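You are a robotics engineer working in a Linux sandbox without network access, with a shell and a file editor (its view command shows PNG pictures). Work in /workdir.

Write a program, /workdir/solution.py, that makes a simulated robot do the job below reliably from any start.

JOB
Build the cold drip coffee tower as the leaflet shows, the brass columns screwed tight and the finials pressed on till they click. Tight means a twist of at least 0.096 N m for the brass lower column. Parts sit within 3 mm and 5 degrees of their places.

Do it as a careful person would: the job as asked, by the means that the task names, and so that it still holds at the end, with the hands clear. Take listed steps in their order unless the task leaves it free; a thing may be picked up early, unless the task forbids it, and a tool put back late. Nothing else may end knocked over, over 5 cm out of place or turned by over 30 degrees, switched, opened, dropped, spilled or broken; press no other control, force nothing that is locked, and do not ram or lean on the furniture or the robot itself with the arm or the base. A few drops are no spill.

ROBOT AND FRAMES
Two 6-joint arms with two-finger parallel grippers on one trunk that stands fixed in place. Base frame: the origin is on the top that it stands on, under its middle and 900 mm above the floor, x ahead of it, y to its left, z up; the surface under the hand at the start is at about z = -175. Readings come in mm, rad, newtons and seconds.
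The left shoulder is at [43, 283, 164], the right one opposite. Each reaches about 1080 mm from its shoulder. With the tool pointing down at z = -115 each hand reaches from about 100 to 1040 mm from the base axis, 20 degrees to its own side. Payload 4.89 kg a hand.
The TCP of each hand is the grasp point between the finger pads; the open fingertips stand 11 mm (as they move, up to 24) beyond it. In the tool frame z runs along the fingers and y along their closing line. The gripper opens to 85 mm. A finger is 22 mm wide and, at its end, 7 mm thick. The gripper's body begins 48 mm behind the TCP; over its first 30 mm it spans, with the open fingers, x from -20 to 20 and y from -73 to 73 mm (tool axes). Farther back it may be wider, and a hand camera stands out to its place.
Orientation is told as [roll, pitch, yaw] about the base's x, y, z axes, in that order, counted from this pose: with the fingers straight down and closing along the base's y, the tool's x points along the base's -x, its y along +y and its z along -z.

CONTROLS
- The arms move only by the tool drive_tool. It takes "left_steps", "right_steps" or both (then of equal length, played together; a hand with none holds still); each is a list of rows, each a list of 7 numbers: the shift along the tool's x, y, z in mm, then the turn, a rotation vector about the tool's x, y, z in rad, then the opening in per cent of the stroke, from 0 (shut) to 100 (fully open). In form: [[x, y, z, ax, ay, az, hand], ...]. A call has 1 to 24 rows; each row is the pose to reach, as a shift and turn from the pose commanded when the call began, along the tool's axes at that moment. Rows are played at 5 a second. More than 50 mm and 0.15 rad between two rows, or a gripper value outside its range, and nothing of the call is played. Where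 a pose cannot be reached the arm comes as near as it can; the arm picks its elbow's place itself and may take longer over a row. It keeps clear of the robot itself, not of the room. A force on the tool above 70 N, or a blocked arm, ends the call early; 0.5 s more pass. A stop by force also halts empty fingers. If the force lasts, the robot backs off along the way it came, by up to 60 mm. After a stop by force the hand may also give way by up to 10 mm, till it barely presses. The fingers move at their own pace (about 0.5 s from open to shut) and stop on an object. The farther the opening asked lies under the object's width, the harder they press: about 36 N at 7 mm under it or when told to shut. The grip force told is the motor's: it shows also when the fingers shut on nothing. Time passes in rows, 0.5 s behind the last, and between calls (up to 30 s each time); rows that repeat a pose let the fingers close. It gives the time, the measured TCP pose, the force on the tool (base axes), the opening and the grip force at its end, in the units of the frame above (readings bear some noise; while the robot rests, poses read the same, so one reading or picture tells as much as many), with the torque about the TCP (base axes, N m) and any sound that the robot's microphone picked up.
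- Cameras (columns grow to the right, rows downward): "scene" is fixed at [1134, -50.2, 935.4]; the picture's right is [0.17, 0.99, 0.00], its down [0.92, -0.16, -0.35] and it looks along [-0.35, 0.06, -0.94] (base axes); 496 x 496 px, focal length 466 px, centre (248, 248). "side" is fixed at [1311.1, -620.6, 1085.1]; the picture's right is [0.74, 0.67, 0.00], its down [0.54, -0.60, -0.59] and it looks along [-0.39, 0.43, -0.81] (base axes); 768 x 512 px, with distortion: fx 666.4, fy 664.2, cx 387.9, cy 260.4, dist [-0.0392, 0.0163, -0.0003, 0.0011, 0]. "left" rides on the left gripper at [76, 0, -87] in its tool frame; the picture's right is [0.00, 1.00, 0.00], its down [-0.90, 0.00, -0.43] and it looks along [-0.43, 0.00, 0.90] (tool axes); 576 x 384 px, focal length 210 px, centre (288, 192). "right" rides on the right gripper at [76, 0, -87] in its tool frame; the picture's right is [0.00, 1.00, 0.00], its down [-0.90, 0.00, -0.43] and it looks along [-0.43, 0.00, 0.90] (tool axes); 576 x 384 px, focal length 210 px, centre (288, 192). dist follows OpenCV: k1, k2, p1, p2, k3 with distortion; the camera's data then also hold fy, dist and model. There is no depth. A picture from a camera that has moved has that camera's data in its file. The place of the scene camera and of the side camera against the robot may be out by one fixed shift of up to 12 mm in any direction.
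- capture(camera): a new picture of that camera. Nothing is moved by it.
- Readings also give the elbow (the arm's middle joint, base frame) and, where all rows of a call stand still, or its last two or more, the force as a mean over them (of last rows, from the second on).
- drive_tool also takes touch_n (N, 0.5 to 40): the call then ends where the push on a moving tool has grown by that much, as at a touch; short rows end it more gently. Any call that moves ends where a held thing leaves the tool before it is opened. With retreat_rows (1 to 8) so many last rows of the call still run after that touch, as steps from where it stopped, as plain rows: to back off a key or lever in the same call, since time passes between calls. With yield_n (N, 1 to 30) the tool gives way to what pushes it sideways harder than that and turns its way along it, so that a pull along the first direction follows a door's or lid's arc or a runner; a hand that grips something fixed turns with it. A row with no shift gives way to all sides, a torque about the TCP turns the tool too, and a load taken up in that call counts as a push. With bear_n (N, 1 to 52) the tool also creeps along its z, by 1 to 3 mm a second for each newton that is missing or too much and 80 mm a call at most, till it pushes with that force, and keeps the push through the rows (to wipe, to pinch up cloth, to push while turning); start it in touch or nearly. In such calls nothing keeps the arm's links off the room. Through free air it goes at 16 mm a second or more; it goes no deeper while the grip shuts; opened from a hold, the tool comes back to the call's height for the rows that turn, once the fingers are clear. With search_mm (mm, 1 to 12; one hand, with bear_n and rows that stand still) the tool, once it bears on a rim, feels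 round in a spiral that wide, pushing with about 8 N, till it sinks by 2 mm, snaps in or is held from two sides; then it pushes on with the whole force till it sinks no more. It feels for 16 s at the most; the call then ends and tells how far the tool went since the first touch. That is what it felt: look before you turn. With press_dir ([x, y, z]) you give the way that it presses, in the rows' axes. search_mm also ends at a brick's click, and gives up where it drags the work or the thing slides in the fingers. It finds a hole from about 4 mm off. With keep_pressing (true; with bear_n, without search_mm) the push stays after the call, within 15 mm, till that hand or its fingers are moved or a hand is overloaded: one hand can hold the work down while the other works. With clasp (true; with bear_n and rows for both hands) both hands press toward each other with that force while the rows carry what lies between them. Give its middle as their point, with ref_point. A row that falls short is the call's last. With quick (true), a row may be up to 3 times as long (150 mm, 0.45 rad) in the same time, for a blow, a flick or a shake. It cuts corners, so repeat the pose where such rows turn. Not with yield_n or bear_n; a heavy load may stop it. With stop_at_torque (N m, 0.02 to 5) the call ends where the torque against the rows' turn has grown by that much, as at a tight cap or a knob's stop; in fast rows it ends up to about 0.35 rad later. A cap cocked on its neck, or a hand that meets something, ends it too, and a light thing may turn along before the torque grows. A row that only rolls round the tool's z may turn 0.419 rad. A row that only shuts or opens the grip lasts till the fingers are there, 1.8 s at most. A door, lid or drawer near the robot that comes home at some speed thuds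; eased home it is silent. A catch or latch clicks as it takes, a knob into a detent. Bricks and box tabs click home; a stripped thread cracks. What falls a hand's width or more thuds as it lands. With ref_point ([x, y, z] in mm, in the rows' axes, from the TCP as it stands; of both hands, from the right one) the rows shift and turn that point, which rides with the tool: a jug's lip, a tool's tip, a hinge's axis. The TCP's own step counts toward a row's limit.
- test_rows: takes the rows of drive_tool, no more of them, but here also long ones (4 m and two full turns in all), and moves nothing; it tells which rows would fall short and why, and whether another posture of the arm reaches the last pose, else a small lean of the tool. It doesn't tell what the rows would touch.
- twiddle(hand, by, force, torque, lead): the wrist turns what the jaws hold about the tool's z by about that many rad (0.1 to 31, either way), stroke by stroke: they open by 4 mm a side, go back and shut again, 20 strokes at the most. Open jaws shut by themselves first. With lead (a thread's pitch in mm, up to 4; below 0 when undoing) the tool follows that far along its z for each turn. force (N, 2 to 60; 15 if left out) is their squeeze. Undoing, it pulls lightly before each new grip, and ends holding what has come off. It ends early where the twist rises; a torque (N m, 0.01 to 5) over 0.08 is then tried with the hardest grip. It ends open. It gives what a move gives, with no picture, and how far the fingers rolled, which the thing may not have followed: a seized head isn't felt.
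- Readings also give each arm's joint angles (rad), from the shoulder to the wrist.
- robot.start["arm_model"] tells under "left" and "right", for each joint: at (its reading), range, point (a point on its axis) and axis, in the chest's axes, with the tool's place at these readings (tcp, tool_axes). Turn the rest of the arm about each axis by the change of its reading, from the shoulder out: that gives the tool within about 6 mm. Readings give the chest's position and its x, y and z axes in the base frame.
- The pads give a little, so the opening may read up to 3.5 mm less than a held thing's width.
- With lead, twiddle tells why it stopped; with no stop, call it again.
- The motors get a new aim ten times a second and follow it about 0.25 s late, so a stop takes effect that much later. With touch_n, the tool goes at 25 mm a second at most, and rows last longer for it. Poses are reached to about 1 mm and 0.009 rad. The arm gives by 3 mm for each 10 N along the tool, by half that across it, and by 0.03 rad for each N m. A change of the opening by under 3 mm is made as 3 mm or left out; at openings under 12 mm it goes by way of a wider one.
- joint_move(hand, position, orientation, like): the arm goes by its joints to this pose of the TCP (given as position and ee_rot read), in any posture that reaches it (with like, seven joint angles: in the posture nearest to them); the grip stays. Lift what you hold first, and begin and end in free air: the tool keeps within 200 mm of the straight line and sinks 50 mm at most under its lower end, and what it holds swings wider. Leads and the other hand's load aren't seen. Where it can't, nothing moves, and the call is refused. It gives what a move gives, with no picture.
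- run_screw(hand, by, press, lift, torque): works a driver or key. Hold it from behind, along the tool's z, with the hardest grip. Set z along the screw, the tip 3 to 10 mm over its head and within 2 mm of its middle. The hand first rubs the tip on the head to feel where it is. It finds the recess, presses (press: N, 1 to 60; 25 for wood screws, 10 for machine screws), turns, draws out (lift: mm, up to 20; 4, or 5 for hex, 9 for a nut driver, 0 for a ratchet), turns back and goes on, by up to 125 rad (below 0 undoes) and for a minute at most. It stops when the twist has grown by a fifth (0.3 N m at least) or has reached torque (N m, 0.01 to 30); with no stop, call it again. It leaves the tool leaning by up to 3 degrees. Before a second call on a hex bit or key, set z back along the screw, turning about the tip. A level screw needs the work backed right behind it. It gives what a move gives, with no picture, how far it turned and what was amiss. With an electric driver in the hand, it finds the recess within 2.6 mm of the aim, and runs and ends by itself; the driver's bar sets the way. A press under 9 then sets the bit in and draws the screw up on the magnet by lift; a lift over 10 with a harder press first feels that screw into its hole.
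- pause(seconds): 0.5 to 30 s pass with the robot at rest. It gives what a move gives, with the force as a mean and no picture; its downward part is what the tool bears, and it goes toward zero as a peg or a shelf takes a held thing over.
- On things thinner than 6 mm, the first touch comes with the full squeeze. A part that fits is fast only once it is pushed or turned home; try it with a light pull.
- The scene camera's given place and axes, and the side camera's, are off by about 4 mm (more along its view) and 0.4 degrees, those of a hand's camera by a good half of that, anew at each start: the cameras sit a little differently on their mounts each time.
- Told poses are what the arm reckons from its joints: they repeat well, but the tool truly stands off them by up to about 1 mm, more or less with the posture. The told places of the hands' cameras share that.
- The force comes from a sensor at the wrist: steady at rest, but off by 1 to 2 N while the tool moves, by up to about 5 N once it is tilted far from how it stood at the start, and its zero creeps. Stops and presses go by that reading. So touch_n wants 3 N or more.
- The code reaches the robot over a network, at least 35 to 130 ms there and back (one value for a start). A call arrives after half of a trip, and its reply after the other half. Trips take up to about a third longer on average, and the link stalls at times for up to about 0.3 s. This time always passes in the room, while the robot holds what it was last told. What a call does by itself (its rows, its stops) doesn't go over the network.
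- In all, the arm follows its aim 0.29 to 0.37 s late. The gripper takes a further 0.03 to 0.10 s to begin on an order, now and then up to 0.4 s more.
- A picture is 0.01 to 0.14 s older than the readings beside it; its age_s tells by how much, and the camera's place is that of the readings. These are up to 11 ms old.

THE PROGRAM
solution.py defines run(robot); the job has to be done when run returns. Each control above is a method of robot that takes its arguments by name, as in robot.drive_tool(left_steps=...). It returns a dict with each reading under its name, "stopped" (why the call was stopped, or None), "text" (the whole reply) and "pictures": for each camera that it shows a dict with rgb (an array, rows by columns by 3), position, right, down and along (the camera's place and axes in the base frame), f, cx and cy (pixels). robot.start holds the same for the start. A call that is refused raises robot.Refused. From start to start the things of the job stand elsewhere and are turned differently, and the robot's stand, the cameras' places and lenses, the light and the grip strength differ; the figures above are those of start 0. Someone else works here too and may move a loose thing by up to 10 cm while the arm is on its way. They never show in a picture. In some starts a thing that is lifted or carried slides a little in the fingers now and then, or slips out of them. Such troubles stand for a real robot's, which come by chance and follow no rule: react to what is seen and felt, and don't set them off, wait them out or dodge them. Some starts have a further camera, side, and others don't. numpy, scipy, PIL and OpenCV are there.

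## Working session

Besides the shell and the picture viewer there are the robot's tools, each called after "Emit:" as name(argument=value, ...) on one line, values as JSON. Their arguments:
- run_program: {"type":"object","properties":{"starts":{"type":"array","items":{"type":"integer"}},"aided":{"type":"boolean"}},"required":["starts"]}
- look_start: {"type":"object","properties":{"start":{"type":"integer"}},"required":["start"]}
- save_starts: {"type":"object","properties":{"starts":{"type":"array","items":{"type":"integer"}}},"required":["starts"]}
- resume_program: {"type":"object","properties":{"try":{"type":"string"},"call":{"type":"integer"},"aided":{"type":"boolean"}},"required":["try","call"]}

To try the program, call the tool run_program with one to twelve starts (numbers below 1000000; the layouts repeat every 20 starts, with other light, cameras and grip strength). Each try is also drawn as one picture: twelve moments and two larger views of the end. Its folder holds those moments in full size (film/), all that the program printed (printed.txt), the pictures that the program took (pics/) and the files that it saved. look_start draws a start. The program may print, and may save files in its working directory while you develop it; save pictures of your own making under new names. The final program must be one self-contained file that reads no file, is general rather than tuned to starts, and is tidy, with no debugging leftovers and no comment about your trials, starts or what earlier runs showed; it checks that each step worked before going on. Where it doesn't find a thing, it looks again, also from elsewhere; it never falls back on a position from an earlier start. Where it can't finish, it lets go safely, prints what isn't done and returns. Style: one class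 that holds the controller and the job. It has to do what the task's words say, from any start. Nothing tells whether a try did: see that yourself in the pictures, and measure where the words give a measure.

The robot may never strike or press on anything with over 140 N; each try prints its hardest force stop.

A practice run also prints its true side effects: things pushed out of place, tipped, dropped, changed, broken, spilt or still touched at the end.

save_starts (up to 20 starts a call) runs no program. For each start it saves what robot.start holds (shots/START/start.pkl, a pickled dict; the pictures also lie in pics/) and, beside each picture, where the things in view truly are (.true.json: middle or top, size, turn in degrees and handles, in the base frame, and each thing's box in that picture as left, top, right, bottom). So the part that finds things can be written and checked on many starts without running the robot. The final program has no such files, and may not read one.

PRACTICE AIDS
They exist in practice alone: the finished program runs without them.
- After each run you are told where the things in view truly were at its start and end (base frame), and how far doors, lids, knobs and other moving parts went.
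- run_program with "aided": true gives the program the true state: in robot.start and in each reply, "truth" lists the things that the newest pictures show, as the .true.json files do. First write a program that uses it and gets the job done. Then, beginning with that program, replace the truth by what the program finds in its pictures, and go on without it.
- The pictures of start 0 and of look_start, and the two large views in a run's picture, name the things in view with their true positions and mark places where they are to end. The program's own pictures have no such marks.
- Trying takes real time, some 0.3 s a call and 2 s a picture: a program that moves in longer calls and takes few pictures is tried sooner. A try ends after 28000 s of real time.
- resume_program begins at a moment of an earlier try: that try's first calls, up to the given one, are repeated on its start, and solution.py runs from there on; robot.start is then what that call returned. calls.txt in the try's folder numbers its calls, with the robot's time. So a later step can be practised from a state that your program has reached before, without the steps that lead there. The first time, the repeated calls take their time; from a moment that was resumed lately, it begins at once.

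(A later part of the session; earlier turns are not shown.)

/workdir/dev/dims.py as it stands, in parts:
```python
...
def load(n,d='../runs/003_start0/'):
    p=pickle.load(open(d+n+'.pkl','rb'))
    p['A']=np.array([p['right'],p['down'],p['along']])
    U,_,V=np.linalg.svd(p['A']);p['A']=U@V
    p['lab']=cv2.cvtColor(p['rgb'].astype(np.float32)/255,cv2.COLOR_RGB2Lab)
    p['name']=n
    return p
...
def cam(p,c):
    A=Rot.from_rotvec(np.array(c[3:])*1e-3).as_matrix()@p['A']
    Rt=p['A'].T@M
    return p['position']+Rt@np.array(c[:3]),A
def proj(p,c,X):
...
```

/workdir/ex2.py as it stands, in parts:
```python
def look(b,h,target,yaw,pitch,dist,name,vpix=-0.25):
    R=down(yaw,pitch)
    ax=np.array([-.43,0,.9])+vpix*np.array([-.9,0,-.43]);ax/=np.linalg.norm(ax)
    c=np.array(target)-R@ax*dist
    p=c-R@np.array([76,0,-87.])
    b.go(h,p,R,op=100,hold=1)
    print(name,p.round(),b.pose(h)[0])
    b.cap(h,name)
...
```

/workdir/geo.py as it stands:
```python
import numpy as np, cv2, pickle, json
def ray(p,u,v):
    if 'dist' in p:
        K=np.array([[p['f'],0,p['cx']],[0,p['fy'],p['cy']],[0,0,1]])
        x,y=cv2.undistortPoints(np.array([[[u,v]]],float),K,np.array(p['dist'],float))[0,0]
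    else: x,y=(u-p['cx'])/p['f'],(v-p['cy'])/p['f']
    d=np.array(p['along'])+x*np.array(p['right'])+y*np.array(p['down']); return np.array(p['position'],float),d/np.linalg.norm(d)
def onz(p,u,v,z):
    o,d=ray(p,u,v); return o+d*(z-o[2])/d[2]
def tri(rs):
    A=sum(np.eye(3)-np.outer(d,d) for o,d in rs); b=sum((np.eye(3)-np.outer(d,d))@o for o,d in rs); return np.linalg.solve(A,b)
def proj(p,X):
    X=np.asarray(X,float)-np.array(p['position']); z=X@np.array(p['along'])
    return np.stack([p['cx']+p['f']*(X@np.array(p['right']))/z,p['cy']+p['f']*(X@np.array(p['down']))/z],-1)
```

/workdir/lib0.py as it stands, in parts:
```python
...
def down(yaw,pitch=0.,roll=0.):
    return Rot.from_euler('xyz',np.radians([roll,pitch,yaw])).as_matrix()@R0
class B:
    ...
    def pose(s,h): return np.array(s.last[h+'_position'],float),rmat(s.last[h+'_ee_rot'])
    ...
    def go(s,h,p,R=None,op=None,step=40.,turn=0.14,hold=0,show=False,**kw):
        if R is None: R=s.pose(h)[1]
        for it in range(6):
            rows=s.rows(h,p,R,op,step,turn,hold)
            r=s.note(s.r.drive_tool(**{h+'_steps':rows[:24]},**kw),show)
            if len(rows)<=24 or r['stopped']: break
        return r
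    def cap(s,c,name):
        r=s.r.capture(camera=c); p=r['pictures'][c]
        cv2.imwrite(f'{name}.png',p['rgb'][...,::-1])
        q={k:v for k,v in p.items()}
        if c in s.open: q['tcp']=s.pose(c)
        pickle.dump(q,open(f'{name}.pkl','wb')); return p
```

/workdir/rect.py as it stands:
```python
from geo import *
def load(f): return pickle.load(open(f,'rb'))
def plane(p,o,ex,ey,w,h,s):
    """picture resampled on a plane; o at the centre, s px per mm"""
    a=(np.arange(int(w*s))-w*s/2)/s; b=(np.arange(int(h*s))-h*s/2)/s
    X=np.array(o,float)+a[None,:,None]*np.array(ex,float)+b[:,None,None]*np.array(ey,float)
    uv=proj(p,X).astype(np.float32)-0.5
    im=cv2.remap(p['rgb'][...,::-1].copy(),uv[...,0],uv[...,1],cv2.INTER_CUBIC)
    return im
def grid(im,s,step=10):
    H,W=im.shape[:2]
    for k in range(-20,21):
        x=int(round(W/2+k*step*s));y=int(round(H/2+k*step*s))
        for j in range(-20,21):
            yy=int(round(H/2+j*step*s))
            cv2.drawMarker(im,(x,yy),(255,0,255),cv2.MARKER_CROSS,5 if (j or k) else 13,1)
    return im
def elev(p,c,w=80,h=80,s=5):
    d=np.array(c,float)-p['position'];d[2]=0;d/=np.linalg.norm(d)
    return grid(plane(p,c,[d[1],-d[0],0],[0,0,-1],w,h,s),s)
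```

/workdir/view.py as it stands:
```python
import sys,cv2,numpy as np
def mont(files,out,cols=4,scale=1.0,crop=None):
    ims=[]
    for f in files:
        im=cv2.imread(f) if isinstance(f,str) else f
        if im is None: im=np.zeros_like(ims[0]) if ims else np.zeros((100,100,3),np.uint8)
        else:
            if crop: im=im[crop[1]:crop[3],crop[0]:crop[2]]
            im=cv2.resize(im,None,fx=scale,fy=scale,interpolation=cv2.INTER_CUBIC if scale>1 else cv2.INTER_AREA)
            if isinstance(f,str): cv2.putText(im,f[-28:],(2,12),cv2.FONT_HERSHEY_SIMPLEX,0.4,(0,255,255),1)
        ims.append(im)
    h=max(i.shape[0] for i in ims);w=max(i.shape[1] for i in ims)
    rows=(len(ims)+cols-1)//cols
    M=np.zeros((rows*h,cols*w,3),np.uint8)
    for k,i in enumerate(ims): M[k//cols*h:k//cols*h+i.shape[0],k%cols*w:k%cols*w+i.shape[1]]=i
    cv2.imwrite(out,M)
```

```bash
cd /workdir/dev; cat > p1_shapes.py <<'E'
"""Builds the cold drip coffee tower, step by step as its leaflet shows.

Parts are found by fitting their known outlines to the hand cameras' pictures. Lengths are in
mm, angles in rad; a pose is a position p and a rotation matrix R in the robot's base frame.
"""
from types import SimpleNamespace as Record

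import cv2
import numpy as np
from scipy.spatial.transform import Rotation

UP = np.array([0.0, 0.0, 1.0])
TOOL_DOWN = np.diag([-1.0, 1.0, -1.0])
TABLE_Z = -175.0
TRAY_FLOOR = 4.0
COLUMN_CIRCLE = 60.0
THIRD = 2 * np.pi / 3


# ---------------------------------------------------------------- geometry

def turn(rotvec):
    return Rotation.from_rotvec(rotvec).as_matrix()


def spin(angle):
    return turn(angle * UP)


def heading(R):
    return np.arctan2(R[1, 0], R[0, 0])


def wrap(angle, period=2 * np.pi):
    return (angle + period / 2) % period - period / 2


def radial(angle):
    return np.stack([np.cos(angle), np.sin(angle), np.zeros_like(angle)], axis=-1)


def arc(centre, r, start=0.0, end=2 * np.pi):
    """Points and tangents of a level arc."""
    n = int(np.clip(r * (end - start) / 2.5, 10, 56))
    angles = start + (end - start) * (np.arange(n) + 0.5) / n
    return np.asarray(centre) + r * radial(angles), radial(angles + np.pi / 2)


def line(a, b):
    """Points and tangents of a straight edge."""
    a, b = np.asarray(a, float), np.asarray(b, float)
    length = np.linalg.norm(b - a)
    n = max(3, int(length / 3))
    return a + (b - a) * (np.arange(n)[:, None] + 0.5) / n, np.tile((b - a) / length, (n, 1))


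def grid(*axes):
    return np.stack(np.meshgrid(*axes, indexing="ij"), axis=-1).reshape(-1, len(axes))


# ---------------------------------------------------------------- the parts

def lathe(section, rims=(), at=(0, 0, 0), sides=True):
    """A turned solid: its (radius, height) section and the corners of it that show as rims."""
    section = np.array(section, float)
    radius, top = section.max(axis=0)
    solid = np.zeros((int(4 * top) + 8, int(8 * radius) + 16), np.uint8)
    middle = solid.shape[1] // 2
    for side in (-1, 1):
        cv2.fillPoly(solid, [np.int32(np.round(section * [4 * side, 4] + [middle, 4]))], 1)
    solid = cv2.erode(solid, np.ones((5, 5), np.uint8))[:, middle:]
    walls = [(a, b) for a, b in zip(section, section[1:]) if sides and b[1] > a[1] + 4]
    return Record(section=section, rims=section[list(rims)], walls=walls, solid=solid > 0,
                  at=np.array(at, float), radius=radius, top=top)


def shape(pieces, colour, core, curves=(), period=None, rest=TRAY_FLOOR):
    """colour: HSV bounds of the points in core; period: the turn after which it looks the same;
    rest: how high over the table its underside waits."""
    return Record(pieces=pieces, colour=colour, core=np.array(core, float), curves=list(curves),
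                  period=period, rest=rest, height=max(s.at[2] + s.top for s in pieces),
                  radius=max(np.hypot(*s.at[:2]) + s.radius for s in pieces))


def ring(r, z, n=10):
    return r * radial(np.arange(n) * 2 * np.pi / n) + z * UP


def stack(*heights):
    return np.outer(heights, UP)


def column_places():
    return COLUMN_CIRCLE * radial(THIRD * np.arange(3))


def column(shoulder, top, colour):
    section = [(0, 0), (8.8, 0), (8.8, shoulder), (4.7, shoulder), (4.7, top - 2), (3, top), (0, top)]
    return shape([lathe(section, (1, 2, 4))], colour, stack(*np.linspace(5, top - 8, 14)))


def base_shape():
    plate = lathe([(0, 0), (82, 0), (82, 18), (80, 20), (0, 20)], sides=False)
    collar = lathe([(30.3, 0), (36, 0), (36, 6), (32.3, 6)], (0, 1, 2, 3), (0, 0, 20))
    studs = [lathe([(0, 0), (3, 0), (3, 11), (2, 12), (0, 12)], (1, 2), at + 20 * UP)
             for at in column_places()]
    corners = [(-66.6, -25.1, 20.3), (-53.4, -25.1, 20.3), (-53.4, 25.1, 20.3), (-66.6, 25.1, 20.3)]
    label = [line(corners[i - 1], corners[i]) for i in range(4)]
    return shape([plate, collar] + studs, ((28, 55), (0.1, 0.6), (0.55, 1)), ring(34.2, 26, 16),
                 label, 2 * np.pi, 0.0)


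def shelf_shape():
    pieces = [lathe([(18.7, 0), (41, 0), (41, 8), (18.7, 8)], (3,), sides=False)]
    curves = []
    for k, at in enumerate(column_places()):
        angle, out, side = k * THIRD, at / COLUMN_CIRCLE, 13.4 * radial(k * THIRD + np.pi / 2)
        pieces.append(lathe([(5.4, 0), (13.4, 0), (13.4, 8), (5.4, 8)], (3,), at, False))
        pieces.append(lathe([(0, 0), (10, 0), (10, 8), (0, 8)], (), 44 * out, False))
        curves += [arc(at + 8 * UP, 13.4, angle - 1.5, angle + 1.5),
                   arc(8 * UP, 41, angle + 0.37, angle + THIRD - 0.37)]
        curves += [line(40 * out + s * side + 8 * UP, at + s * side + 8 * UP) for s in (-1, 1)]
    return shape(pieces, WALNUT, ring(30, 8, 12), curves, THIRD, TRAY_FLOOR + 12)


WALNUT = ((14, 34), (0.26, 0.62), (0.15, 0.85))
BRASS = ((33, 64), (0.42, 1), (0.2, 1))
SHAPES = {
    "base": base_shape(),
    "shelf": shelf_shape(),
    "brass column": column(95, 116, BRASS),
    "black column": column(80, 97, ((-180, 360), (0, 0.42), (0, 0.4))),
    "finial": shape(
        [lathe([(0, 0), (9.3, 0), (9.3, 15.7), (4.9, 20.3), (0, 20.3)], (1, 2, 3))],
        ((33, 64), (0.33, 1), (0.2, 1)), np.vstack([ring(6, 5, 5), ring(6, 14, 5)])),
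    "carafe": shape(
        [lathe([(0, 0), (29.5, 0), (29.5, 37), (21, 55), (21, 65), (17.5, 65), (17.5, 55), (0, 55)],
               (1, 4, 5))],
        ((-180, 360), (0, 0.3), (0.42, 1)), np.vstack([ring(19, 65), ring(12, 50, 5)])),
    "funnel": shape(
        [lathe([(0, 0), (15, 0), (16, 8), (23.5, 8), (23.5, 20), (20.4, 20), (5, 3), (0, 3)],
               (3, 4, 5))],
        ((212, 232), (0.48, 1), (0.15, 1)), np.vstack([ring(19, 18), ring(11, 12, 5)])),
    "cup": shape(
        [lathe([(0, 0), (17, 0), (17, 10), (27, 10), (27, 59), (24, 59), (24, 13), (0, 13)],
               (3, 4, 5))],
        ((16, 38), (0.47, 1), (0.25, 1)), np.vstack([ring(16, 22), ring(16, 42)])),
    "chamber": shape(
        [lathe([(0, 0), (17, 0), (17, 10), (29.5, 10), (29.5, 70), (26.5, 70), (26.5, 13), (0, 13)],
               (3, 4, 5))],
        ((198, 216), (0.26, 0.64), (0.3, 1)), np.vstack([ring(18, 22), ring(18, 50)])),
    "valve": shape(
        [lathe([(0, 0), (11, 0), (11, 11), (5.8, 11), (5.8, 42), (4.8, 43), (0, 43)], (1, 2, 4))],
        ((-15, 12), (0.4, 1), (0.2, 1)), np.vstack([ring(7, 7, 6), stack(16, 24, 32, 39)])),
    "filter": shape(
        [lathe([(0, 0), (21.5, 0), (23, 1.5), (23, 5), (6, 5), (6, 31), (5, 32), (0, 32)],
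               (2, 3, 5))],
        ((-180, 360), (0, 0.13), (0.74, 1)), ring(16, 5, 12)),
    "spreader": shape(
        [lathe([(0, 0), (23, 0), (23, 6), (27, 6), (27, 9), (7, 9), (7, 22), (6, 23), (0, 23)],
               (3, 4, 5, 6))],
        ((-180, 360), (0, 0.17), (0.3, 1)), np.vstack([ring(23.5, 9), ring(15, 9)])),
    "lid": shape(
        [lathe([(0, 0), (25.5, 0), (25.5, 6), (29.5, 6), (29.5, 11), (9, 11), (9, 24), (7.5, 25.5),
                (0, 25.5)], (3, 4, 5, 6))],
        WALNUT, np.vstack([ring(24, 11), ring(13, 11, 5)])),
}


def thing(kind, p, R=None):
    return Record(kind=kind, shape=SHAPES[kind], p=np.array(p, float),
                  R=np.eye(3) if R is None else R)


def moved(item, shift, R=None, about=None):
    """A copy of the thing, turned by R about a point (its own origin if none), then shifted."""
    R = np.eye(3) if R is None else R
    about = item.p if about is None else about
    return thing(item.kind, about + R @ (item.p - about) + shift, R @ item.R)


def behind(points, eye, piece):
    """Which of the points, given in the frame of the piece's part, it hides from the eye."""
    start = points - piece.at
    ray = eye - points
    ray /= np.linalg.norm(ray, axis=1)[:, None]
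    closest = (piece.top / 2 * UP - start)[:, None] @ ray[:, :, None]
    reach = np.hypot(piece.radius, piece.top / 2)
    near, far = np.maximum(closest[:, 0] - reach, 0.7), np.maximum(closest[:, 0] + reach, 0.7)
    path = start[:, None] + (near + (far - near) * np.linspace(0, 1, 40))[..., None] * ray[:, None]
    rows = np.clip(np.round(4 * path[..., 2]).astype(int) + 4, 0, piece.solid.shape[0] - 1)
    cols = np.minimum(np.round(4 * np.hypot(path[..., 0], path[..., 1])).astype(int),
                      piece.solid.shape[1] - 1)
    return piece.solid[rows, cols].any(axis=1)


def unhidden(points, eye, items):
    seen = np.ones(len(points), bool)
    for item in items:
        local, local_eye = (points - item.p) @ item.R, (eye - item.p) @ item.R
        for piece in item.shape.pieces:
            seen &= ~behind(local, local_eye, piece)
    return seen


def outline(item, eye, others=()):
    """Points and tangents of the thing's edges that can be seen from the eye."""
    curves = list(item.shape.curves)
    for piece in item.shape.pieces:
        curves += [arc(piece.at + z * UP, r) for r, z in piece.rims]
        x, y, z = (eye - item.p) @ item.R - piece.at
        for (r0, z0), (r1, z1) in piece.walls:
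            cos = (r0 + (z - z0) * (r1 - r0) / (z1 - z0)) / max(np.hypot(x, y), 1e-6)
            for side in (-1, 1) if abs(cos) < 1 else ():
                out = radial(np.arctan2(y, x) + side * np.arccos(cos))
                curves.append(line(piece.at + r0 * out + z0 * UP, piece.at + r1 * out + z1 * UP))
    points = np.vstack([c[0] for c in curves]) @ item.R.T + item.p
    tangents = np.vstack([c[1] for c in curves]) @ item.R.T
    seen = unhidden(points, eye, [item, *others])
    return points[seen], tangents[seen]


def finger_reach(opening):
    """How far the fingertips stand beyond the TCP at this opening."""
    return 24.2 - 57.15 + np.sqrt(57.15 ** 2 - (opening / 2 - 6) ** 2)


def finger_boxes(opening):
    """Boxes (low corner, high corner) in the tool's frame that hold the fingers and the palm."""
    tip, half = finger_reach(opening), opening / 2
    boxes = [((-20, -half - 31, -78), (20, half + 31, -46))]
    for low, high in (((-11.5, half, tip - 40), (11.5, half + 8, tip)),
                      ((-14, half + 6, tip - 45), (14, half + 19, tip - 20)),
                      ((-20, min(half, 14), -60), (20, half + 31, tip - 38))):
        boxes += [(low, high), ((low[0], -high[1], low[2]), (high[0], -low[1], high[2]))]
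    return np.array(boxes, float)

E
cat > p2_vision.py <<'E'

# ---------------------------------------------------------------- pictures

def make_view(picture, mount=np.zeros(6)):
    """Prepares a picture for fitting; mount is the shift and turn of the camera in its own axes."""
    rgb = picture["rgb"].astype(np.float32) / 255
    left, _, right = np.linalg.svd(np.array([picture[k] for k in ("right", "down", "along")]))
    lab = cv2.cvtColor(rgb, cv2.COLOR_RGB2Lab)
    soft = cv2.GaussianBlur(lab, (0, 0), 0.7)
    du, dv = (cv2.Sobel(soft, cv2.CV_32F, i, 1 - i, scale=1 / 8) for i in (1, 0))
    uu, vv, uv = (du * du).sum(axis=2), (dv * dv).sum(axis=2), (du * dv).sum(axis=2)
    hsv = cv2.cvtColor(cv2.GaussianBlur(rgb, (0, 0), 0.6), cv2.COLOR_RGB2HSV)
    hsv[..., 0] -= 360 * (hsv[..., 0] > 330)
    free = np.zeros(rgb.shape[:2], np.uint8)
    free[3:-3, 3:-3] = 1
    view = Record(told_eye=np.array(picture["position"], float), told_axes=left @ right,
                  f=picture["f"], centre=np.array([picture["cx"], picture["cy"]]) - 0.5,
                  lab=lab, hsv=hsv, free=free,
                  grain=np.dstack([uu - vv, 2 * uv]) / (uu + vv + 3.0)[..., None])
    return remounted(view, mount)


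def remounted(view, mount):
    return Record(**{**vars(view), "eye": view.told_eye + mount[:3] @ view.told_axes,
                     "axes": turn(mount[3:]) @ view.told_axes})


def project(view, points):
    seen = (points - view.eye) @ view.axes.T
    return view.centre + view.f * seen[..., :2] / np.maximum(seen[..., 2:], 5.0)


def normals(view, points, tangents):
    step = project(view, points + 0.1 * tangents) - project(view, points)
    step /= np.linalg.norm(step, axis=-1, keepdims=True) + 1e-9
    return step[..., ::-1] * [1, -1]


def pixels(image, uv):
    cols = np.clip(np.rint(uv[..., 0]), 0, image.shape[1] - 1).astype(int)
    rows = np.clip(np.rint(uv[..., 1]), 0, image.shape[0] - 1).astype(int)
    return image[rows, cols]


def cover(view, points):
    """Takes what lies behind the convex hull of the points out of the view."""
    hull = cv2.convexHull(np.int32(np.clip(project(view, points), -4000, 4000)))
    cv2.fillConvexPoly(view.free, hull, 0)
    cv2.polylines(view.free, [hull], True, 0, 3)


def coloured(view, kind):
    low, high = np.array(SHAPES[kind].colour, np.float32).T
    return ((view.hsv >= low) & (view.hsv <= high)).all(axis=2)


def edge_scores(view, points, tangents, shifts):
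    """For each shift of an outline, how well the picture's edges run along it (up to 1)."""
    n = normals(view, points + shifts.mean(axis=0), tangents)
    wanted = np.column_stack([n[:, 0] ** 2 - n[:, 1] ** 2, 2 * n[:, 0] * n[:, 1]])
    uv = project(view, points + shifts[:, None])
    free = pixels(view.free, uv)
    agreement = (pixels(view.grain, uv) * wanted).sum(axis=2)
    return (agreement * free).sum(axis=1) / np.maximum(free.sum(axis=1), 0.5 * len(points) + 1)


def nearest_edges(view, uv, n, reach):
    """Where an edge crosses the normal of each outline pixel, and which of them have one."""
    steps = np.arange(-reach - 0.75, reach + 0.76, 0.25)
    profile = 0
    for aside in (-1, 0, 1):
        at = uv[:, None] + steps[:, None] * n[:, None] + aside * (n[:, None, ::-1] * [1, -1])
        profile = profile + cv2.remap(view.lab, at.astype(np.float32), None, cv2.INTER_CUBIC) / 3
    slope, steps = np.linalg.norm(profile[:, 4:] - profile[:, :-4], axis=2), steps[3:-3]
    before, here, after = slope[:, :-2], slope[:, 1:-1], slope[:, 2:]
    merit = here * (here >= before) * (here > after) * np.exp(-0.5 * (steps / reach) ** 2)
    best = np.arange(len(uv)), merit.argmax(axis=1)
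    bend = np.minimum(before[best] - 2 * here[best] + after[best], -1e-6)
    offset = steps[best[1]] + np.clip(0.125 * (before[best] - after[best]) / bend, -0.25, 0.25)
    return uv + offset[:, None] * n, merit[best] > 2.0


def solve(scene, spread, others=(), reaches=(3, 2, 1.5, 1.5)):
    """Fits outlines to edges. scene(x) lists (view, thing) pairs for the unknowns x, which are
    expected within spread of zero. Returns x and the share of the outline that met an edge."""
    spread = np.asarray(spread, float)
    x, share = np.zeros(len(spread)), 0.0
    for reach in reaches:
        matches, total = [], 0
        for view, item in scene(x):
            points, tangents = outline(item, view.eye, others)
            seen = pixels(view.free, project(view, points)) > 0
            if seen.sum() < 12:
                return x, 0.0
            points, n = points[seen], normals(view, points[seen], tangents[seen])
            edges, found = nearest_edges(view, project(view, points), n, reach)
            matches.append(((points[found] - item.p) @ item.R, edges[found], n[found]))
            total += len(points)

        def misses(x):
            return np.concatenate([((project(view, local @ item.R.T + item.p) - edges) * n).sum(axis=1)
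                                   for (view, item), (local, edges, n) in zip(scene(x), matches)])

        miss = misses(x)
        slopes = np.column_stack([misses(x + step) - miss for step in np.diag(spread / 100)]) * 100
        change = np.zeros(len(x))
        for _ in range(6):
            weight = 2.0 / (1 + ((miss + slopes @ change) / (0.25 * reach)) ** 2)
            change = -np.linalg.solve((slopes.T * weight) @ slopes + np.eye(len(x)),
                                      (slopes.T * weight) @ miss + x / spread)
        x = x + change * spread
        share = (np.abs(miss + slopes @ change) < 0.7).sum() / total
    return x, share


def settle(view, item, freedoms, others=()):
    """Fits a thing's pose. freedoms: rows of (shift, rotation vector), each as long as expected."""
    freedoms = np.array(freedoms, float)

    def posed(x):
        return moved(item, x @ freedoms[:, :3], turn(x @ freedoms[:, 3:]))

    x, share = solve(lambda x: [(view, posed(x))], np.ones(len(freedoms)), others)
    return posed(x), share


def level_freedoms(item):
    rows = [(3, 0, 0, 0, 0, 0), (0, 3, 0, 0, 0, 0)]
    return rows + [(0, 0, 0, 0, 0, 0.05)] if item.shape.period else rows


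def best_shift(view, item, shifts, angles=(0.0,), others=()):
    """The thing at that shift and turn where its outline meets most edges, and its score."""
    best, best_score = item, -1.0
    for angle in angles:
        turned = moved(item, 0, spin(angle))
        points, tangents = outline(turned, view.eye, others)
        if len(points):
            scores = edge_scores(view, points, tangents, shifts)
            if scores.max() > best_score:
                best, best_score = moved(turned, shifts[scores.argmax()]), scores.max()
    return best, best_score


def level_shifts(reach, step):
    span = np.arange(-reach, reach + step / 2, step)
    return grid(span, span, [0.0])


def colour_share(view, item, shifts, mask):
    uv = project(view, item.shape.core @ item.R.T + item.p + shifts[:, None])
    free = pixels(view.free, uv)
    return (pixels(mask, uv) * free).sum(axis=1) / np.maximum(free.sum(axis=1), 0.6 * uv.shape[1])


def rated(view, item, others=()):
    """The thing fitted where it stands, with the trust that the picture gives it (0 to 1)."""
    item, share = settle(view, item, level_freedoms(item), others)
    still = np.zeros((1, 3))
    colour = colour_share(view, item, still, coloured(view, item.kind))[0]
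    score = best_shift(view, item, still, others=others)[1]
    item.trust = min(1.0, colour / 0.7) * np.sqrt(share * max(score, 0.0))
    return item


def track(view, item, reach=8.0, others=()):
    """Finds a standing thing again near its last place."""
    angles = np.arange(-2, 3) * 0.04 if item.shape.period else (0.0,)
    return rated(view, best_shift(view, item, level_shifts(reach, 1.0), angles, others)[0], others)


def detect(view, kind, table_z, centre, reach, most=4):
    """The likeliest places of standing things of a kind within reach of the centre, best first."""
    form, mask = SHAPES[kind], coloured(view, kind)
    tile, candidates = grid(np.arange(-24, 24, 2.0), np.arange(-24, 24, 2.0), [0.0]), []
    span = 48.0 * np.arange(-np.ceil(reach / 48), np.ceil(reach / 48) + 1)
    for middle in grid(centre[0] + span, centre[1] + span, [table_z + form.rest]):
        item = thing(kind, middle)
        colour = colour_share(view, item, tile, mask)
        shifts, colour = tile[colour > 0.55], colour[colour > 0.55]
        if len(shifts):
            points, tangents = outline(item, view.eye)
            if form.period:
                round_part = np.linalg.norm((points - item.p)[:, :2], axis=1) < 41.5
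                points, tangents = points[round_part], tangents[round_part]
            scores = edge_scores(view, points, tangents, shifts) * np.minimum(1, colour / 0.8)
            candidates += [(s, item.p + d) for s, d in zip(scores, shifts) if s > 0.2]
    found, tried = [], []
    for _, place in sorted(candidates, key=lambda c: -c[0]):
        if len(tried) < most and all(np.linalg.norm(place - q) > form.radius + 4 for q in tried):
            tried.append(place)
            angles = np.arange(0, form.period, 0.04) if form.period else (0.0,)
            found.append(rated(view, best_shift(view, thing(kind, place), level_shifts(2, 1.0), angles)[0]))
    return sorted(found, key=lambda item: -item.trust)

E
cat > t_detect.py <<'E'
import pickle,json,time,sys
exec(open('p1_shapes.py').read());exec(open('p2_vision.py').read())
NAME={'coffee tower base':'base','small coffee carafe':'carafe','carafe funnel':'funnel','black upper column':'black column','walnut tower shelf':'shelf','amber grounds cup':'cup','white filter disc':'filter','steel drip spreader':'spreader','blue water chamber':'chamber','red drip valve':'valve','walnut chamber lid':'lid','brass lower column':'brass column'}
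st={}
for i in range(int(sys.argv[1]),int(sys.argv[2])):
    d=pickle.load(open(f'../shots/{i}/start.pkl','rb'))
    T={(t['name'],tuple(t['centre'])):t for f in ('scene','left','right') for t in json.load(open(f'../shots/{i}/pics/000_{f}.true.json'))['things']}.values()
    tr=[(NAME[t['name']],np.array(t['centre'][:2])+([14.5,-1] if 'shelf' in t['name'] else 0)) for t in T]
    b=sorted([p for k,p in tr if k=='brass column'],key=lambda p:p[1]);tr.append(('brass column',2*b[1]-b[0]))
    for h,kinds in(('right',['base','brass column','black column','funnel','filter','spreader','lid','finial']),('left',['base','shelf','carafe','cup','chamber','valve'])):
        v=make_view(d['pictures'][h]);p=np.array(d[h+'_position'])
        for lo,hi in finger_boxes(85): cover(v,grid(*zip(lo,hi))@TOOL_DOWN.T+p)
        for k in kinds:
            t0=time.time();F=detect(v,k,-175,p,330,6);dt=time.time()-t0
            s=st.setdefault(k,dict(good=[],bad=[],t=[],n=0));s['t'].append(dt);s['n']+=sum(kk==k for kk,q in tr)
            for f in F:
                e=min([np.linalg.norm(f.p[:2]-q) for kk,q in tr if kk==k]+[999])
                s['good' if e<9 else 'bad'].append(round(float(f.trust),2))
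for k,s in st.items(): print(k,'n',s['n'],len(s['good']),'t %.2f'%np.mean(s['t']),'good',sorted(s['good'])[:8],np.median(s['good']) if s['good'] else 0,'bad',sorted(s['bad'])[::-1][:8 if k!='finial' else 80])
E
time OMP_NUM_THREADS=1 python3 t_detect.py 0 20
```

```text
base n 40 35 t 1.78 good [0.66, 0.68, 0.71, 0.73, 0.73, 0.78, 0.78, 0.79] 0.83 bad [0.35, 0.32, 0.32, 0.32, 0.31, 0.31, 0.3, 0.29]
brass column n 60 77 t 0.22 good [0.35, 0.37, 0.41, 0.43, 0.45, 0.48, 0.51, 0.51] 0.81 bad [0.61, 0.6, 0.59, 0.57, 0.56, 0.55, 0.55, 0.55]
black column n 60 77 t 0.26 good [0.42, 0.42, 0.43, 0.44, 0.45, 0.48, 0.49, 0.5] 0.83 bad [0.67, 0.64, 0.62, 0.59, 0.57, 0.55, 0.55, 0.53]
funnel n 20 20 t 0.15 good [0.62, 0.69, 0.71, 0.71, 0.73, 0.76, 0.79, 0.82] 0.875 bad []
filter n 20 17 t 0.17 good [0.48, 0.72, 0.78, 0.79, 0.8, 0.81, 0.81, 0.85] 0.85 bad [0.64, 0.61, 0.58, 0.57, 0.44, 0.43, 0.4, 0.4]
spreader n 20 20 t 0.28 good [0.77, 0.8, 0.81, 0.82, 0.82, 0.83, 0.85, 0.85] 0.87 bad [0.69, 0.64, 0.62, 0.61, 0.56, 0.55, 0.53, 0.51]
lid n 20 20 t 0.92 good [0.71, 0.73, 0.74, 0.74, 0.74, 0.75, 0.75, 0.76] 0.77 bad [0.59, 0.58, 0.57, 0.57, 0.55, 0.55, 0.54, 0.54]
finial n 0 0 t 0.18 good [] 0 bad [0.86, 0.84, 0.83, 0.83, 0.83, 0.82, 0.82, 0.82, 0.82, 0.82, 0.82, 0.82, 0.8, 0.8, 0.79, 0.79, 0.79, 0.79, 0.79, 0.79, 0.78, 0.78, 0.78, 0.78, 0.78, 0.77, 0.77, 0.77, 0.77, 0.76, 0.76, 0.76, 0.76, 0.76, 0.76, 0.74, 0.74, 0.74, 0.74, 0.73, 0.73, 0.72, 0.72, 0.71, 0.71, 0.71, 0.71, 0.71, 0.7, 0.69, 0.69, 0.68, 0.66, 0.66, 0.66, 0.66, 0.65, 0.65, 0.65, 0.64, 0.64, 0.63, 0.62, 0.62, 0.62, 0.61, 0.61, 0.61, 0.61, 0.6, 0.6, 0.6, 0.6, 0.6, 0.59, 0.59, 0.58, 0.58, 0.57, 0.57]
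shelf n 40 40 t 2.36 good [0.72, 0.81, 0.87, 0.87, 0.89, 0.89, 0.89, 0.91] 0.93 bad [0.44, 0.41, 0.4, 0.37, 0.36, 0.35, 0.35, 0.34]
carafe n 20 20 t 0.48 good [0.75, 0.78, 0.81, 0.82, 0.85, 0.86, 0.86, 0.86] 0.88 bad [0.46, 0.45, 0.42, 0.41, 0.41, 0.41, 0.41, 0.4]
cup n 20 20 t 0.42 good [0.55, 0.58, 0.63, 0.66, 0.67, 0.67, 0.68, 0.69] 0.715 bad [0.52, 0.42, 0.39, 0.38, 0.38, 0.37, 0.36, 0.36]
chamber n 20 20 t 0.22 good [0.6, 0.65, 0.69, 0.7, 0.7, 0.71, 0.72, 0.74] 0.745 bad [0.5, 0.46, 0.45, 0.39, 0.38, 0.35, 0.34, 0.33]
valve n 20 11 t 0.11 good [0.28, 0.49, 0.51, 0.55, 0.62, 0.67, 0.76, 0.76] 0.67 bad [0.45, 0.36, 0.29, 0.2, 0.19, 0.12]
real	3m8.566s
user	3m7.205s
sys	0m0.345s
```

```bash
cd /workdir; cat > ex3.py <<'E'
import os
def run(robot):
    print(os.getcwd(),os.path.exists('/workdir/dev/dims.py'))
    b=B(robot);h='right'
    aim=list(b.pose(h))
    def mv(p,R=None,op=None,n=None,hold=0,tag='',**kw):
        if R is None:R=aim[1]
        if op is not None:b.open[h]=op/.85
        d=aim[1].T@(np.array(p,float)-aim[0]);w=Rot.from_matrix(aim[1].T@R).as_rotvec()
        n=n or int(max(1,np.ceil(np.linalg.norm(d)/40),np.ceil(np.linalg.norm(w)/.14)))
        rows=[[*map(float,d*k/n),*map(float,w*k/n),b.open[h]] for k in list(range(1,n+1))+[n]*hold]
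        r=robot.drive_tool(right_steps=rows,**kw);b.last=r
        aim[:]=np.array(p,float),R
        rep(tag)
        if r['stopped'] or 'bear_n' in kw: aim[:]=b.pose(h)
        return r
    def rep(tag):
        r=b.last;q,Q=b.pose(h)
        ex=[l for l in r['text'].split('\n') if not l.startswith(('left','right_','chest','t:'))]
        print(tag,r['t'],q,'err',(q-aim[0]).round(1),(Rot.from_matrix(Q@aim[1].T).as_rotvec()*1e3).round(),'F',r['right_wrist_force'],r['right_ft_torque'],'w',r['right_gripper_width'],r['right_gripper_force'],r['stopped'],ex)
    D=down(0)
    mv([669,-48,50],D);mv([669,-48,50],D,tag='same');mv([669.3,-48,50],D,tag='+.3x');mv([669.3,-47.5,50],D,tag='+.5y');mv([668,-47.5,50],D,tag='-1.3x')
    mv([668,-47.5,0],D,tag='down');mv([668,-47.5,-10],D,hold=2,tag='down hold');mv([668,-47.5,20],D,tag='up')
    mv([605,-255,20],D,op=34);b.cap(h,'a0')
    mv([605,-255,-40],D);mv([605,-255,-86],D,touch_n=6,tag='desc');b.cap(h,'a1')
    mv([605,-255,-86],D,op=0,tag='shut');mv([605,-255,50],D,tag='lift');b.cap(h,'a2')
    a=np.radians(-39.85+90+120);s=np.array([669.07,-47.5])+60*np.array([np.cos(a),np.sin(a)])
    mv([*s,50],D);mv([*s,-20],D);b.cap(h,'a3')
    mv([*s,-54],D);b.cap(h,'a4')
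    mv([*s,-75],D,touch_n=4,tag='touch');b.cap(h,'a5')
    b.last=robot.pause(seconds=.5);rep('pause')
    for k in range(6):
        r=robot.twiddle(hand=h,by=6.3,force=15,torque=0.15,lead=1.0);b.last=r;rep('tw');aim[:]=b.pose(h)
        print([ (t['centre'],t['yaw'],t['tilt']) for t in robot.capture(camera='right')['truth'] if 'brass' in t['name'] or 'base' in t['name']] )
E
cat lib0.py ex3.py > solution.py
```

```text
(no output)
```

Emit:
run_program(starts=[0], aided=true)

```text
start 0: the program ran to its end; ended at 150 s after 36 calls; force stops 0; side effects: none; picture: runs/004_start0/film.png
truly, at the start (base frame, mm): coffee tower base middle [669.0, -48.0, -159.0], turned -40.0 degrees; small coffee carafe middle [641.0, 337.0, -138.0], turned 87.0 degrees; carafe funnel middle [732.0, -371.0, -161.0], turned -78.0 degrees; black upper column middle [675.0, -425.0, -122.0], turned 90.0 degrees; black upper column middle [675.0, -340.0, -122.0], turned 90.0 degrees; black upper column middle [675.0, -255.0, -122.0], turned 90.0 degrees; walnut tower shelf middle [647.0, 197.0, -155.0], turned 87.0 degrees; walnut tower shelf middle [798.0, 298.0, -155.0], turned 87.0 degrees; amber grounds cup middle [716.0, 333.0, -141.0], turned 87.0 degrees; white filter disc middle [820.0, -425.0, -155.0], turned 90.0 degrees; steel drip spreader middle [820.0, -340.0, -159.0], turned 90.0 degrees; blue water chamber middle [775.0, 159.0, -136.0], turned 87.0 degrees; red drip valve middle [848.0, 155.0, -149.0], turned 87.0 degrees; walnut chamber lid middle [820.0, -255.0, -158.0], turned 90.0 degrees; brass lower column middle [605.0, -425.0, -113.0], turned 90.0 degrees; brass lower column middle [605.0, -340.0, -113.0], turned 90.0 degrees
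truly, at the end (base frame, mm): coffee tower base middle [669.0, -48.0, -159.0], turned -40.0 degrees; small coffee carafe middle [641.0, 337.0, -138.0], turned 87.0 degrees; carafe funnel middle [732.0, -371.0, -161.0], turned -78.0 degrees; black upper column middle [675.0, -425.0, -122.0], turned 90.0 degrees; black upper column middle [675.0, -340.0, -122.0], turned 90.0 degrees; black upper column middle [675.0, -255.0, -122.0], turned 90.0 degrees; walnut tower shelf middle [647.0, 197.0, -155.0], turned 87.0 degrees; walnut tower shelf middle [798.0, 298.0, -155.0], turned 87.0 degrees; amber grounds cup middle [716.0, 333.0, -141.0], turned 87.0 degrees; white filter disc middle [820.0, -425.0, -155.0], turned 90.0 degrees; steel drip spreader middle [820.0, -340.0, -159.0], turned 90.0 degrees; blue water chamber middle [775.0, 159.0, -136.0], turned 87.0 degrees; red drip valve middle [848.0, 155.0, -149.0], turned 87.0 degrees; walnut chamber lid middle [820.0, -255.0, -158.0], turned 90.0 degrees; brass lower column middle [605.0, -425.0, -113.0], turned 90.0 degrees; brass lower column middle [605.0, -340.0, -113.0], turned 90.0 degrees
 by as much as was asked; the commanded pose now lies on the row's line, as far along as the tool got ["right joints allow a turn about the tool's z of: [2.618, -3.316]", "stopped in row 1 (right hand): the force on the tool changed by as much as was asked; the commanded pose now lies on the row's line, as far along as the tool got"]
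pause 25.4 [609.8 -37.3 -67.2] err [0. 0. 0.] [0. 0. 0.] F [0.0, -0.1, 0.5] [-0.1, 0.0, 0.02] w 17.9 36.1 None []
tw 53.0 [610.2 -37.3 -68.5] err [ 0.4  0.  -1.3] [  2.  -5. -16.] F [0.6, -0.1, 0.2] [0.02, 0.07, 0.0] w 27.7 0.1 None ['fingers rolled: 6.301', 'strokes: 4']
[([669.0, -48.0, -159.0], -40.0, 0), ([605.0, -425.0, -113.0], 90.0, 0), ([605.0, -340.0, -113.0], 90.0, 0)]
tw 81.1 [609.4 -37.1 -69.7] err [-0.8  0.2 -1.2] [ -7.  -9. -19.] F [0.7, 0.0, -0.1] [-0.01, 0.09, 0.0] w 27.7 0.1 None ['fingers rolled: 6.301', 'strokes: 4']
[([669.0, -48.0, -159.0], -40.0, 0), ([605.0, -425.0, -113.0], 90.0, 0), ([605.0, -340.0, -113.0], 90.0, 0)]
tw 115.3 [609.7 -37.2 -70.7] err [ 0.3 -0.1 -1. ] [ 3. -8. 98.] F [-0.1, -0.2, -0.3] [0.04, -0.03, 0.01] w 27.7 0.1 the twist at the wrist rose to the torque asked for ['fingers rolled: 5.445', 'strokes: 5', 'stopped: the twist at the wrist rose to the torque asked for']
[([669.0, -48.0, -159.0], -40.0, 0), ([605.0, -425.0, -113.0], 90.0, 0), ([605.0, -340.0, -113.0], 90.0, 0)]
tw 126.8 [609.9 -37.2 -70.6] err [0.2 0.  0.1] [  2.  -2. -38.] F [0.8, -0.5, 0.0] [0.07, 0.11, 0.0] w 27.7 0.0 the twist at the wrist rose to the torque asked for ['fingers rolled: 0.017', 'strokes: 2', 'stopped: the twist at the wrist rose to the torque asked for']
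[([669.0, -48.0, -159.0], -40.0, 0), ([605.0, -425.0, -113.0], 90.0, 0), ([605.0, -340.0, -113.0], 90.0, 0)]
tw 138.3 [610.  -37.2 -70.6] err [0.1 0.  0. ] [  0.  -2. -39.] F [0.2, -0.1, 0.0] [0.02, 0.02, 0.0] w 27.7 0.2 the twist at the wrist rose to the torque asked for ['fingers rolled: 0.017', 'strokes: 2', 'stopped: the twist at the wrist rose to the torque asked for']
[([669.0, -48.0, -159.0], -40.0, 0), ([605.0, -425.0, -113.0], 90.0, 0), ([605.0, -340.0, -113.0], 90.0, 0)]
tw 150.2 [610.1 -37.2 -70.5] err [0.1 0.  0.1] [ -0.  -1. -54.] F [0.9, -0.1, -0.1] [0.01, 0.13, 0.0] w 27.7 0.0 the twist at the wrist rose to the torque asked for ['fingers rolled: 0.017', 'strokes: 2', 'stopped: the twist at the wrist rose to the torque asked for']
[([669.0, -48.0, -159.0], -40.0, 0), ([605.0, -425.0, -113.0], 90.0, 0), ([605.0, -340.0, -113.0], 90.0, 0)]
```

```bash
cd /workdir; head -18 runs/004_start0/printed.txt | cut -c1-260 | sed 's/\["right joints.*//'; python3 -c "
from view import *
mont([f'runs/004_start0/a{i}.png' for i in range(6)],'v/a.png',3,1.6,(140,60,440,330))"
```

```text
/workdir/runs/004_start0 True
 2.1 [669.3 -47.5  49.9] err [ 0.3  0.5 -0.1] [-4.  0.  0.] F [0.5, -0.4, -0.3] [0.07, 0.05, 0.0] w 85.1 0.1 None 
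same 3.1 [669.3 -48.1  50.1] err [ 0.3 -0.1  0.1] [0. 0. 0.] F [0.1, -0.2, 0.3] [0.03, -0.01, 0.0] w 85.1 0.0 None 
+.3x 4.0 [669.3 -48.1  50.1] err [ 0.  -0.1  0.1] [0. 0. 0.] F [0.3, -0.1, -0.1] [0.02, 0.02, 0.0] w 85.1 0.1 None 
+.5y 5.0 [669.5 -47.1  49.8] err [ 0.2  0.4 -0.2] [0. 0. 0.] F [0.6, -0.3, -0.3] [0.05, 0.07, 0.01] w 85.1 0.0 None 
-1.3x 5.9 [668.6 -46.8  50. ] err [0.6 0.7 0. ] [0. 0. 0.] F [0.6, 0.1, 0.5] [-0.01, 0.07, 0.0] w 85.1 0.1 None 
down 7.1 [ 6.68e+02 -4.72e+01 -1.00e-01] err [ 0.   0.3 -0.1] [0. 0. 0.] F [0.5, 0.5, -0.2] [-0.06, 0.06, 0.01] w 85.1 0.0 None 
down hold 8.5 [667.8 -47.2 -10.3] err [-0.2  0.3 -0.3] [0. 0. 0.] F [-0.3, 0.1, 0.6] [-0.03, -0.06, 0.01] w 85.1 0.0 None 
up 9.4 [668.2 -47.3  20.1] err [0.2 0.2 0.1] [0. 0. 0.] F [0.5, 0.2, -0.2] [-0.04, 0.06, 0.01] w 85.1 0.0 None 
 11.3 [ 604.9 -255.2   20.2] err [-0.1 -0.2  0.2] [ 5. -3.  0.] F [0.5, -0.3, 0.1] [0.04, 0.06, -0.01] w 34.6 0.1 None 
 12.6 [ 604.5 -254.7  -40. ] err [-0.5  0.3  0. ] [ 2. -2.  0.] F [0.2, 0.2, 0.2] [-0.03, 0.0, 0.01] w 34.6 0.0 None 
desc 15.2 [ 604.4 -254.5  -86. ] err [-0.6  0.5  0. ] [ 2. -2.  0.] F [0.4, 0.1, 0.4] [0.0, 0.03, 0.0] w 34.6 0.1 None 
shut 16.5 [ 604.4 -254.5  -86.2] err [-0.6  0.5 -0.2] [ 2. -2.  0.] F [0.4, 0.3, 0.1] [-0.08, 0.09, 0.0] w 17.9 35.5 None 
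lift 18.0 [ 604.8 -254.6   50.5] err [-0.2  0.4  0.5] [ 2. -2.  0.] F [-0.2, 0.4, -1.8] [-0.05, -0.04, 0.0] w 17.9 36.0 None 
 20.3 [609.5 -36.8  49.8] err [-0.5  0.4 -0.2] [ 2. -2.  0.] F [0.4, 0.1, -1.0] [-0.01, 0.04, 0.01] w 17.9 35.5 None 
 21.4 [610.  -37.1 -20.2] err [ 0.   0.1 -0.2] [ 2. -2.  0.] F [-0.4, 0.2, -0.4] [-0.03, -0.08, 0.01] w 17.9 35.6 None 
 22.5 [610.  -36.8 -54.2] err [ 0.   0.4 -0.2] [ 2. -2.  0.] F [0.3, 0.4, -0.6] [-0.06, 0.03, 0.0] w 17.9 36.3 None 
touch 24.2 [609.8 -37.3 -67.2] err [-0.2 -0.1  7.8] [ 0. -2.  0.] F [0.0, -0.3, 1.1] [-0.06, 0.0, 0.0] w 17.9 35.9 stopped in row 1 (right hand): the force on the tool changed by as much as was asked; the commanded pose now lies on the row's line, as far along
```

View /workdir/v/a.png

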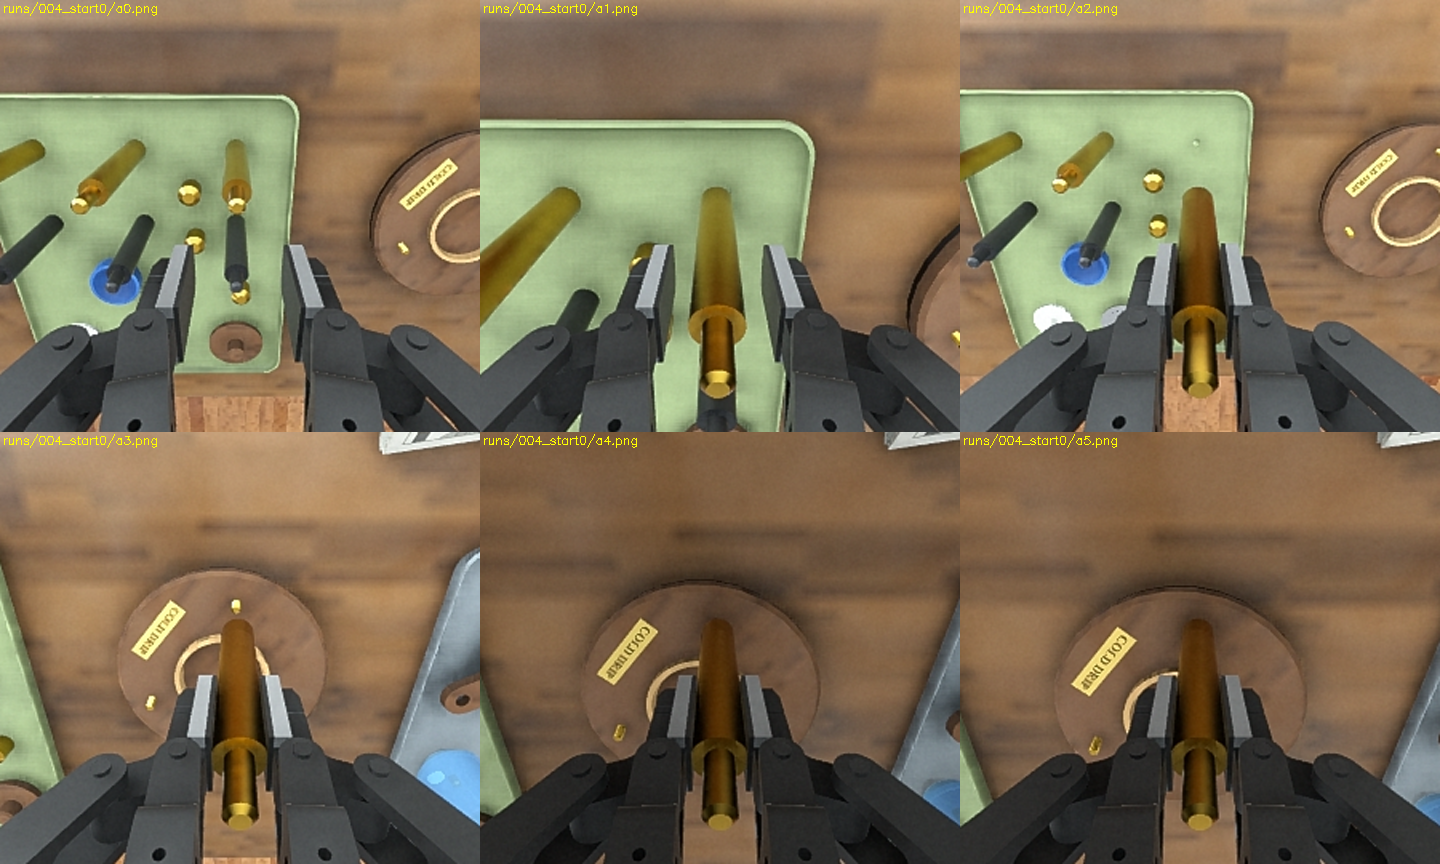

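```bash
cd /workdir; cat > ex4.py <<'E'
exec(open('/workdir/ex2.py').read().split('def run')[0])
def run(robot):
    b=B(robot)
    b.go('right',[700,-120,30],down(90),op=14,hold=1)
    b.go('left',[700,250,120],down(-90))
    look(b,'left',[700,-120,40],-90,-60,190,'f0',vpix=-0.1);print(b.pose('right'))
    b.go('right',[700,-120,30],down(90),op=70,hold=2);b.cap('left','f1');print(b.pose('right'),b.last['right_gripper_width'])
    b.go('right',[700,-120,0],down(0),op=14,hold=2);b.cap('left','f2');print(b.pose('right'),b.last['right_gripper_width'])
E
cat lib0.py ex4.py > solution.py
```

```text
(no output)
```

Emit:
run_program(starts=[0], aided=true)

```text
start 0: the program ran to its end; ended at 14 s after 8 calls; force stops 0; side effects: none; picture: runs/005_start0/film.png
truly, at the start (base frame, mm): coffee tower base middle [669.0, -48.0, -159.0], turned -40.0 degrees; small coffee carafe middle [641.0, 337.0, -138.0], turned 87.0 degrees; carafe funnel middle [732.0, -371.0, -161.0], turned -78.0 degrees; black upper column middle [675.0, -425.0, -122.0], turned 90.0 degrees; black upper column middle [675.0, -340.0, -122.0], turned 90.0 degrees; black upper column middle [675.0, -255.0, -122.0], turned 90.0 degrees; walnut tower shelf middle [647.0, 197.0, -155.0], turned 87.0 degrees; walnut tower shelf middle [798.0, 298.0, -155.0], turned 87.0 degrees; amber grounds cup middle [716.0, 333.0, -141.0], turned 87.0 degrees; white filter disc middle [820.0, -425.0, -155.0], turned 90.0 degrees; steel drip spreader middle [820.0, -340.0, -159.0], turned 90.0 degrees; blue water chamber middle [775.0, 159.0, -136.0], turned 87.0 degrees; red drip valve middle [848.0, 155.0, -149.0], turned 87.0 degrees; walnut chamber lid middle [820.0, -255.0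, -158.0], turned 90.0 degrees; brass lower column middle [605.0, -425.0, -113.0], turned 90.0 degrees; brass lower column middle [605.0, -340.0, -113.0], turned 90.0 degrees
truly, at the end (base frame, mm): coffee tower base middle [669.0, -48.0, -159.0], turned -40.0 degrees; small coffee carafe middle [641.0, 337.0, -138.0], turned 87.0 degrees; carafe funnel middle [732.0, -371.0, -161.0], turned -78.0 degrees; black upper column middle [675.0, -425.0, -122.0], turned 90.0 degrees; black upper column middle [675.0, -340.0, -122.0], turned 90.0 degrees; black upper column middle [675.0, -255.0, -122.0], turned 90.0 degrees; walnut tower shelf middle [647.0, 197.0, -155.0], turned 87.0 degrees; walnut tower shelf middle [798.0, 298.0, -155.0], turned 87.0 degrees; amber grounds cup middle [716.0, 333.0, -141.0], turned 87.0 degrees; white filter disc middle [820.0, -425.0, -155.0], turned 90.0 degrees; steel drip spreader middle [820.0, -340.0, -159.0], turned 90.0 degrees; blue water chamber middle [775.0, 159.0, -136.0], turned 87.0 degrees; red drip valve middle [848.0, 155.0, -149.0], turned 87.0 degrees; walnut chamber lid middle [820.0, -255.0, -158.0], turned 90.0 degrees; brass lower column middle [605.0, -425.0, -113.0], turned 90.0 degrees; brass lower column middle [605.0, -340.0, -113.0], turned 90.0 degrees
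f0 [700. -46.  96.] [700.8 -46.9  95.2]
(array([ 700. , -119.6,   30.1]), array([[-0.00379631, -0.99999081,  0.00199239],
       [-0.99999079,  0.00379231, -0.00200757],
       [ 0.002     , -0.00199999, -0.999996  ]]))
(array([ 699.9, -120.5,   29.9]), array([[ 0.00320367, -0.99999487,  0.        ],
       [-0.99999487, -0.00320367,  0.        ],
       [ 0.        ,  0.        , -1.        ]])) 60.0
(array([ 7.002e+02, -1.197e+02,  3.000e-01]), array([[-0.999996  , -0.00200399, -0.00199599],
       [-0.00199999,  0.99999599, -0.00200399],
       [ 0.002     , -0.00199999, -0.999996  ]])) 12.5
```

```bash
cd /workdir; python3 -c "
from rect import *
d='runs/005_start0/'
L=lambda n:load(d+n+'.pkl')
ims=[grid(plane(L('f0'),[700,-120,40],[1,0,0],[0,0,-1],100,120,5),5),grid(plane(L('f1'),[700,-120,40],[1,0,0],[0,0,-1],140,120,5),5),grid(plane(L('f2'),[670,-120,50],[1,0,0],[0,0,-1],200,200,3),3)]
cv2.imwrite('v/a.png',np.hstack(ims))
p=load('runs/003_start0/l6.pkl');q=load('runs/003_start0/l3.pkl')
print(tri([ray(p,276/1.6,(1692-1440)/1.6),ray(q,(1300-922)/1.6,(812-480)/1.6)]))
"
```

```text
[ 875.00387092  106.64614938 -161.63510931]
```

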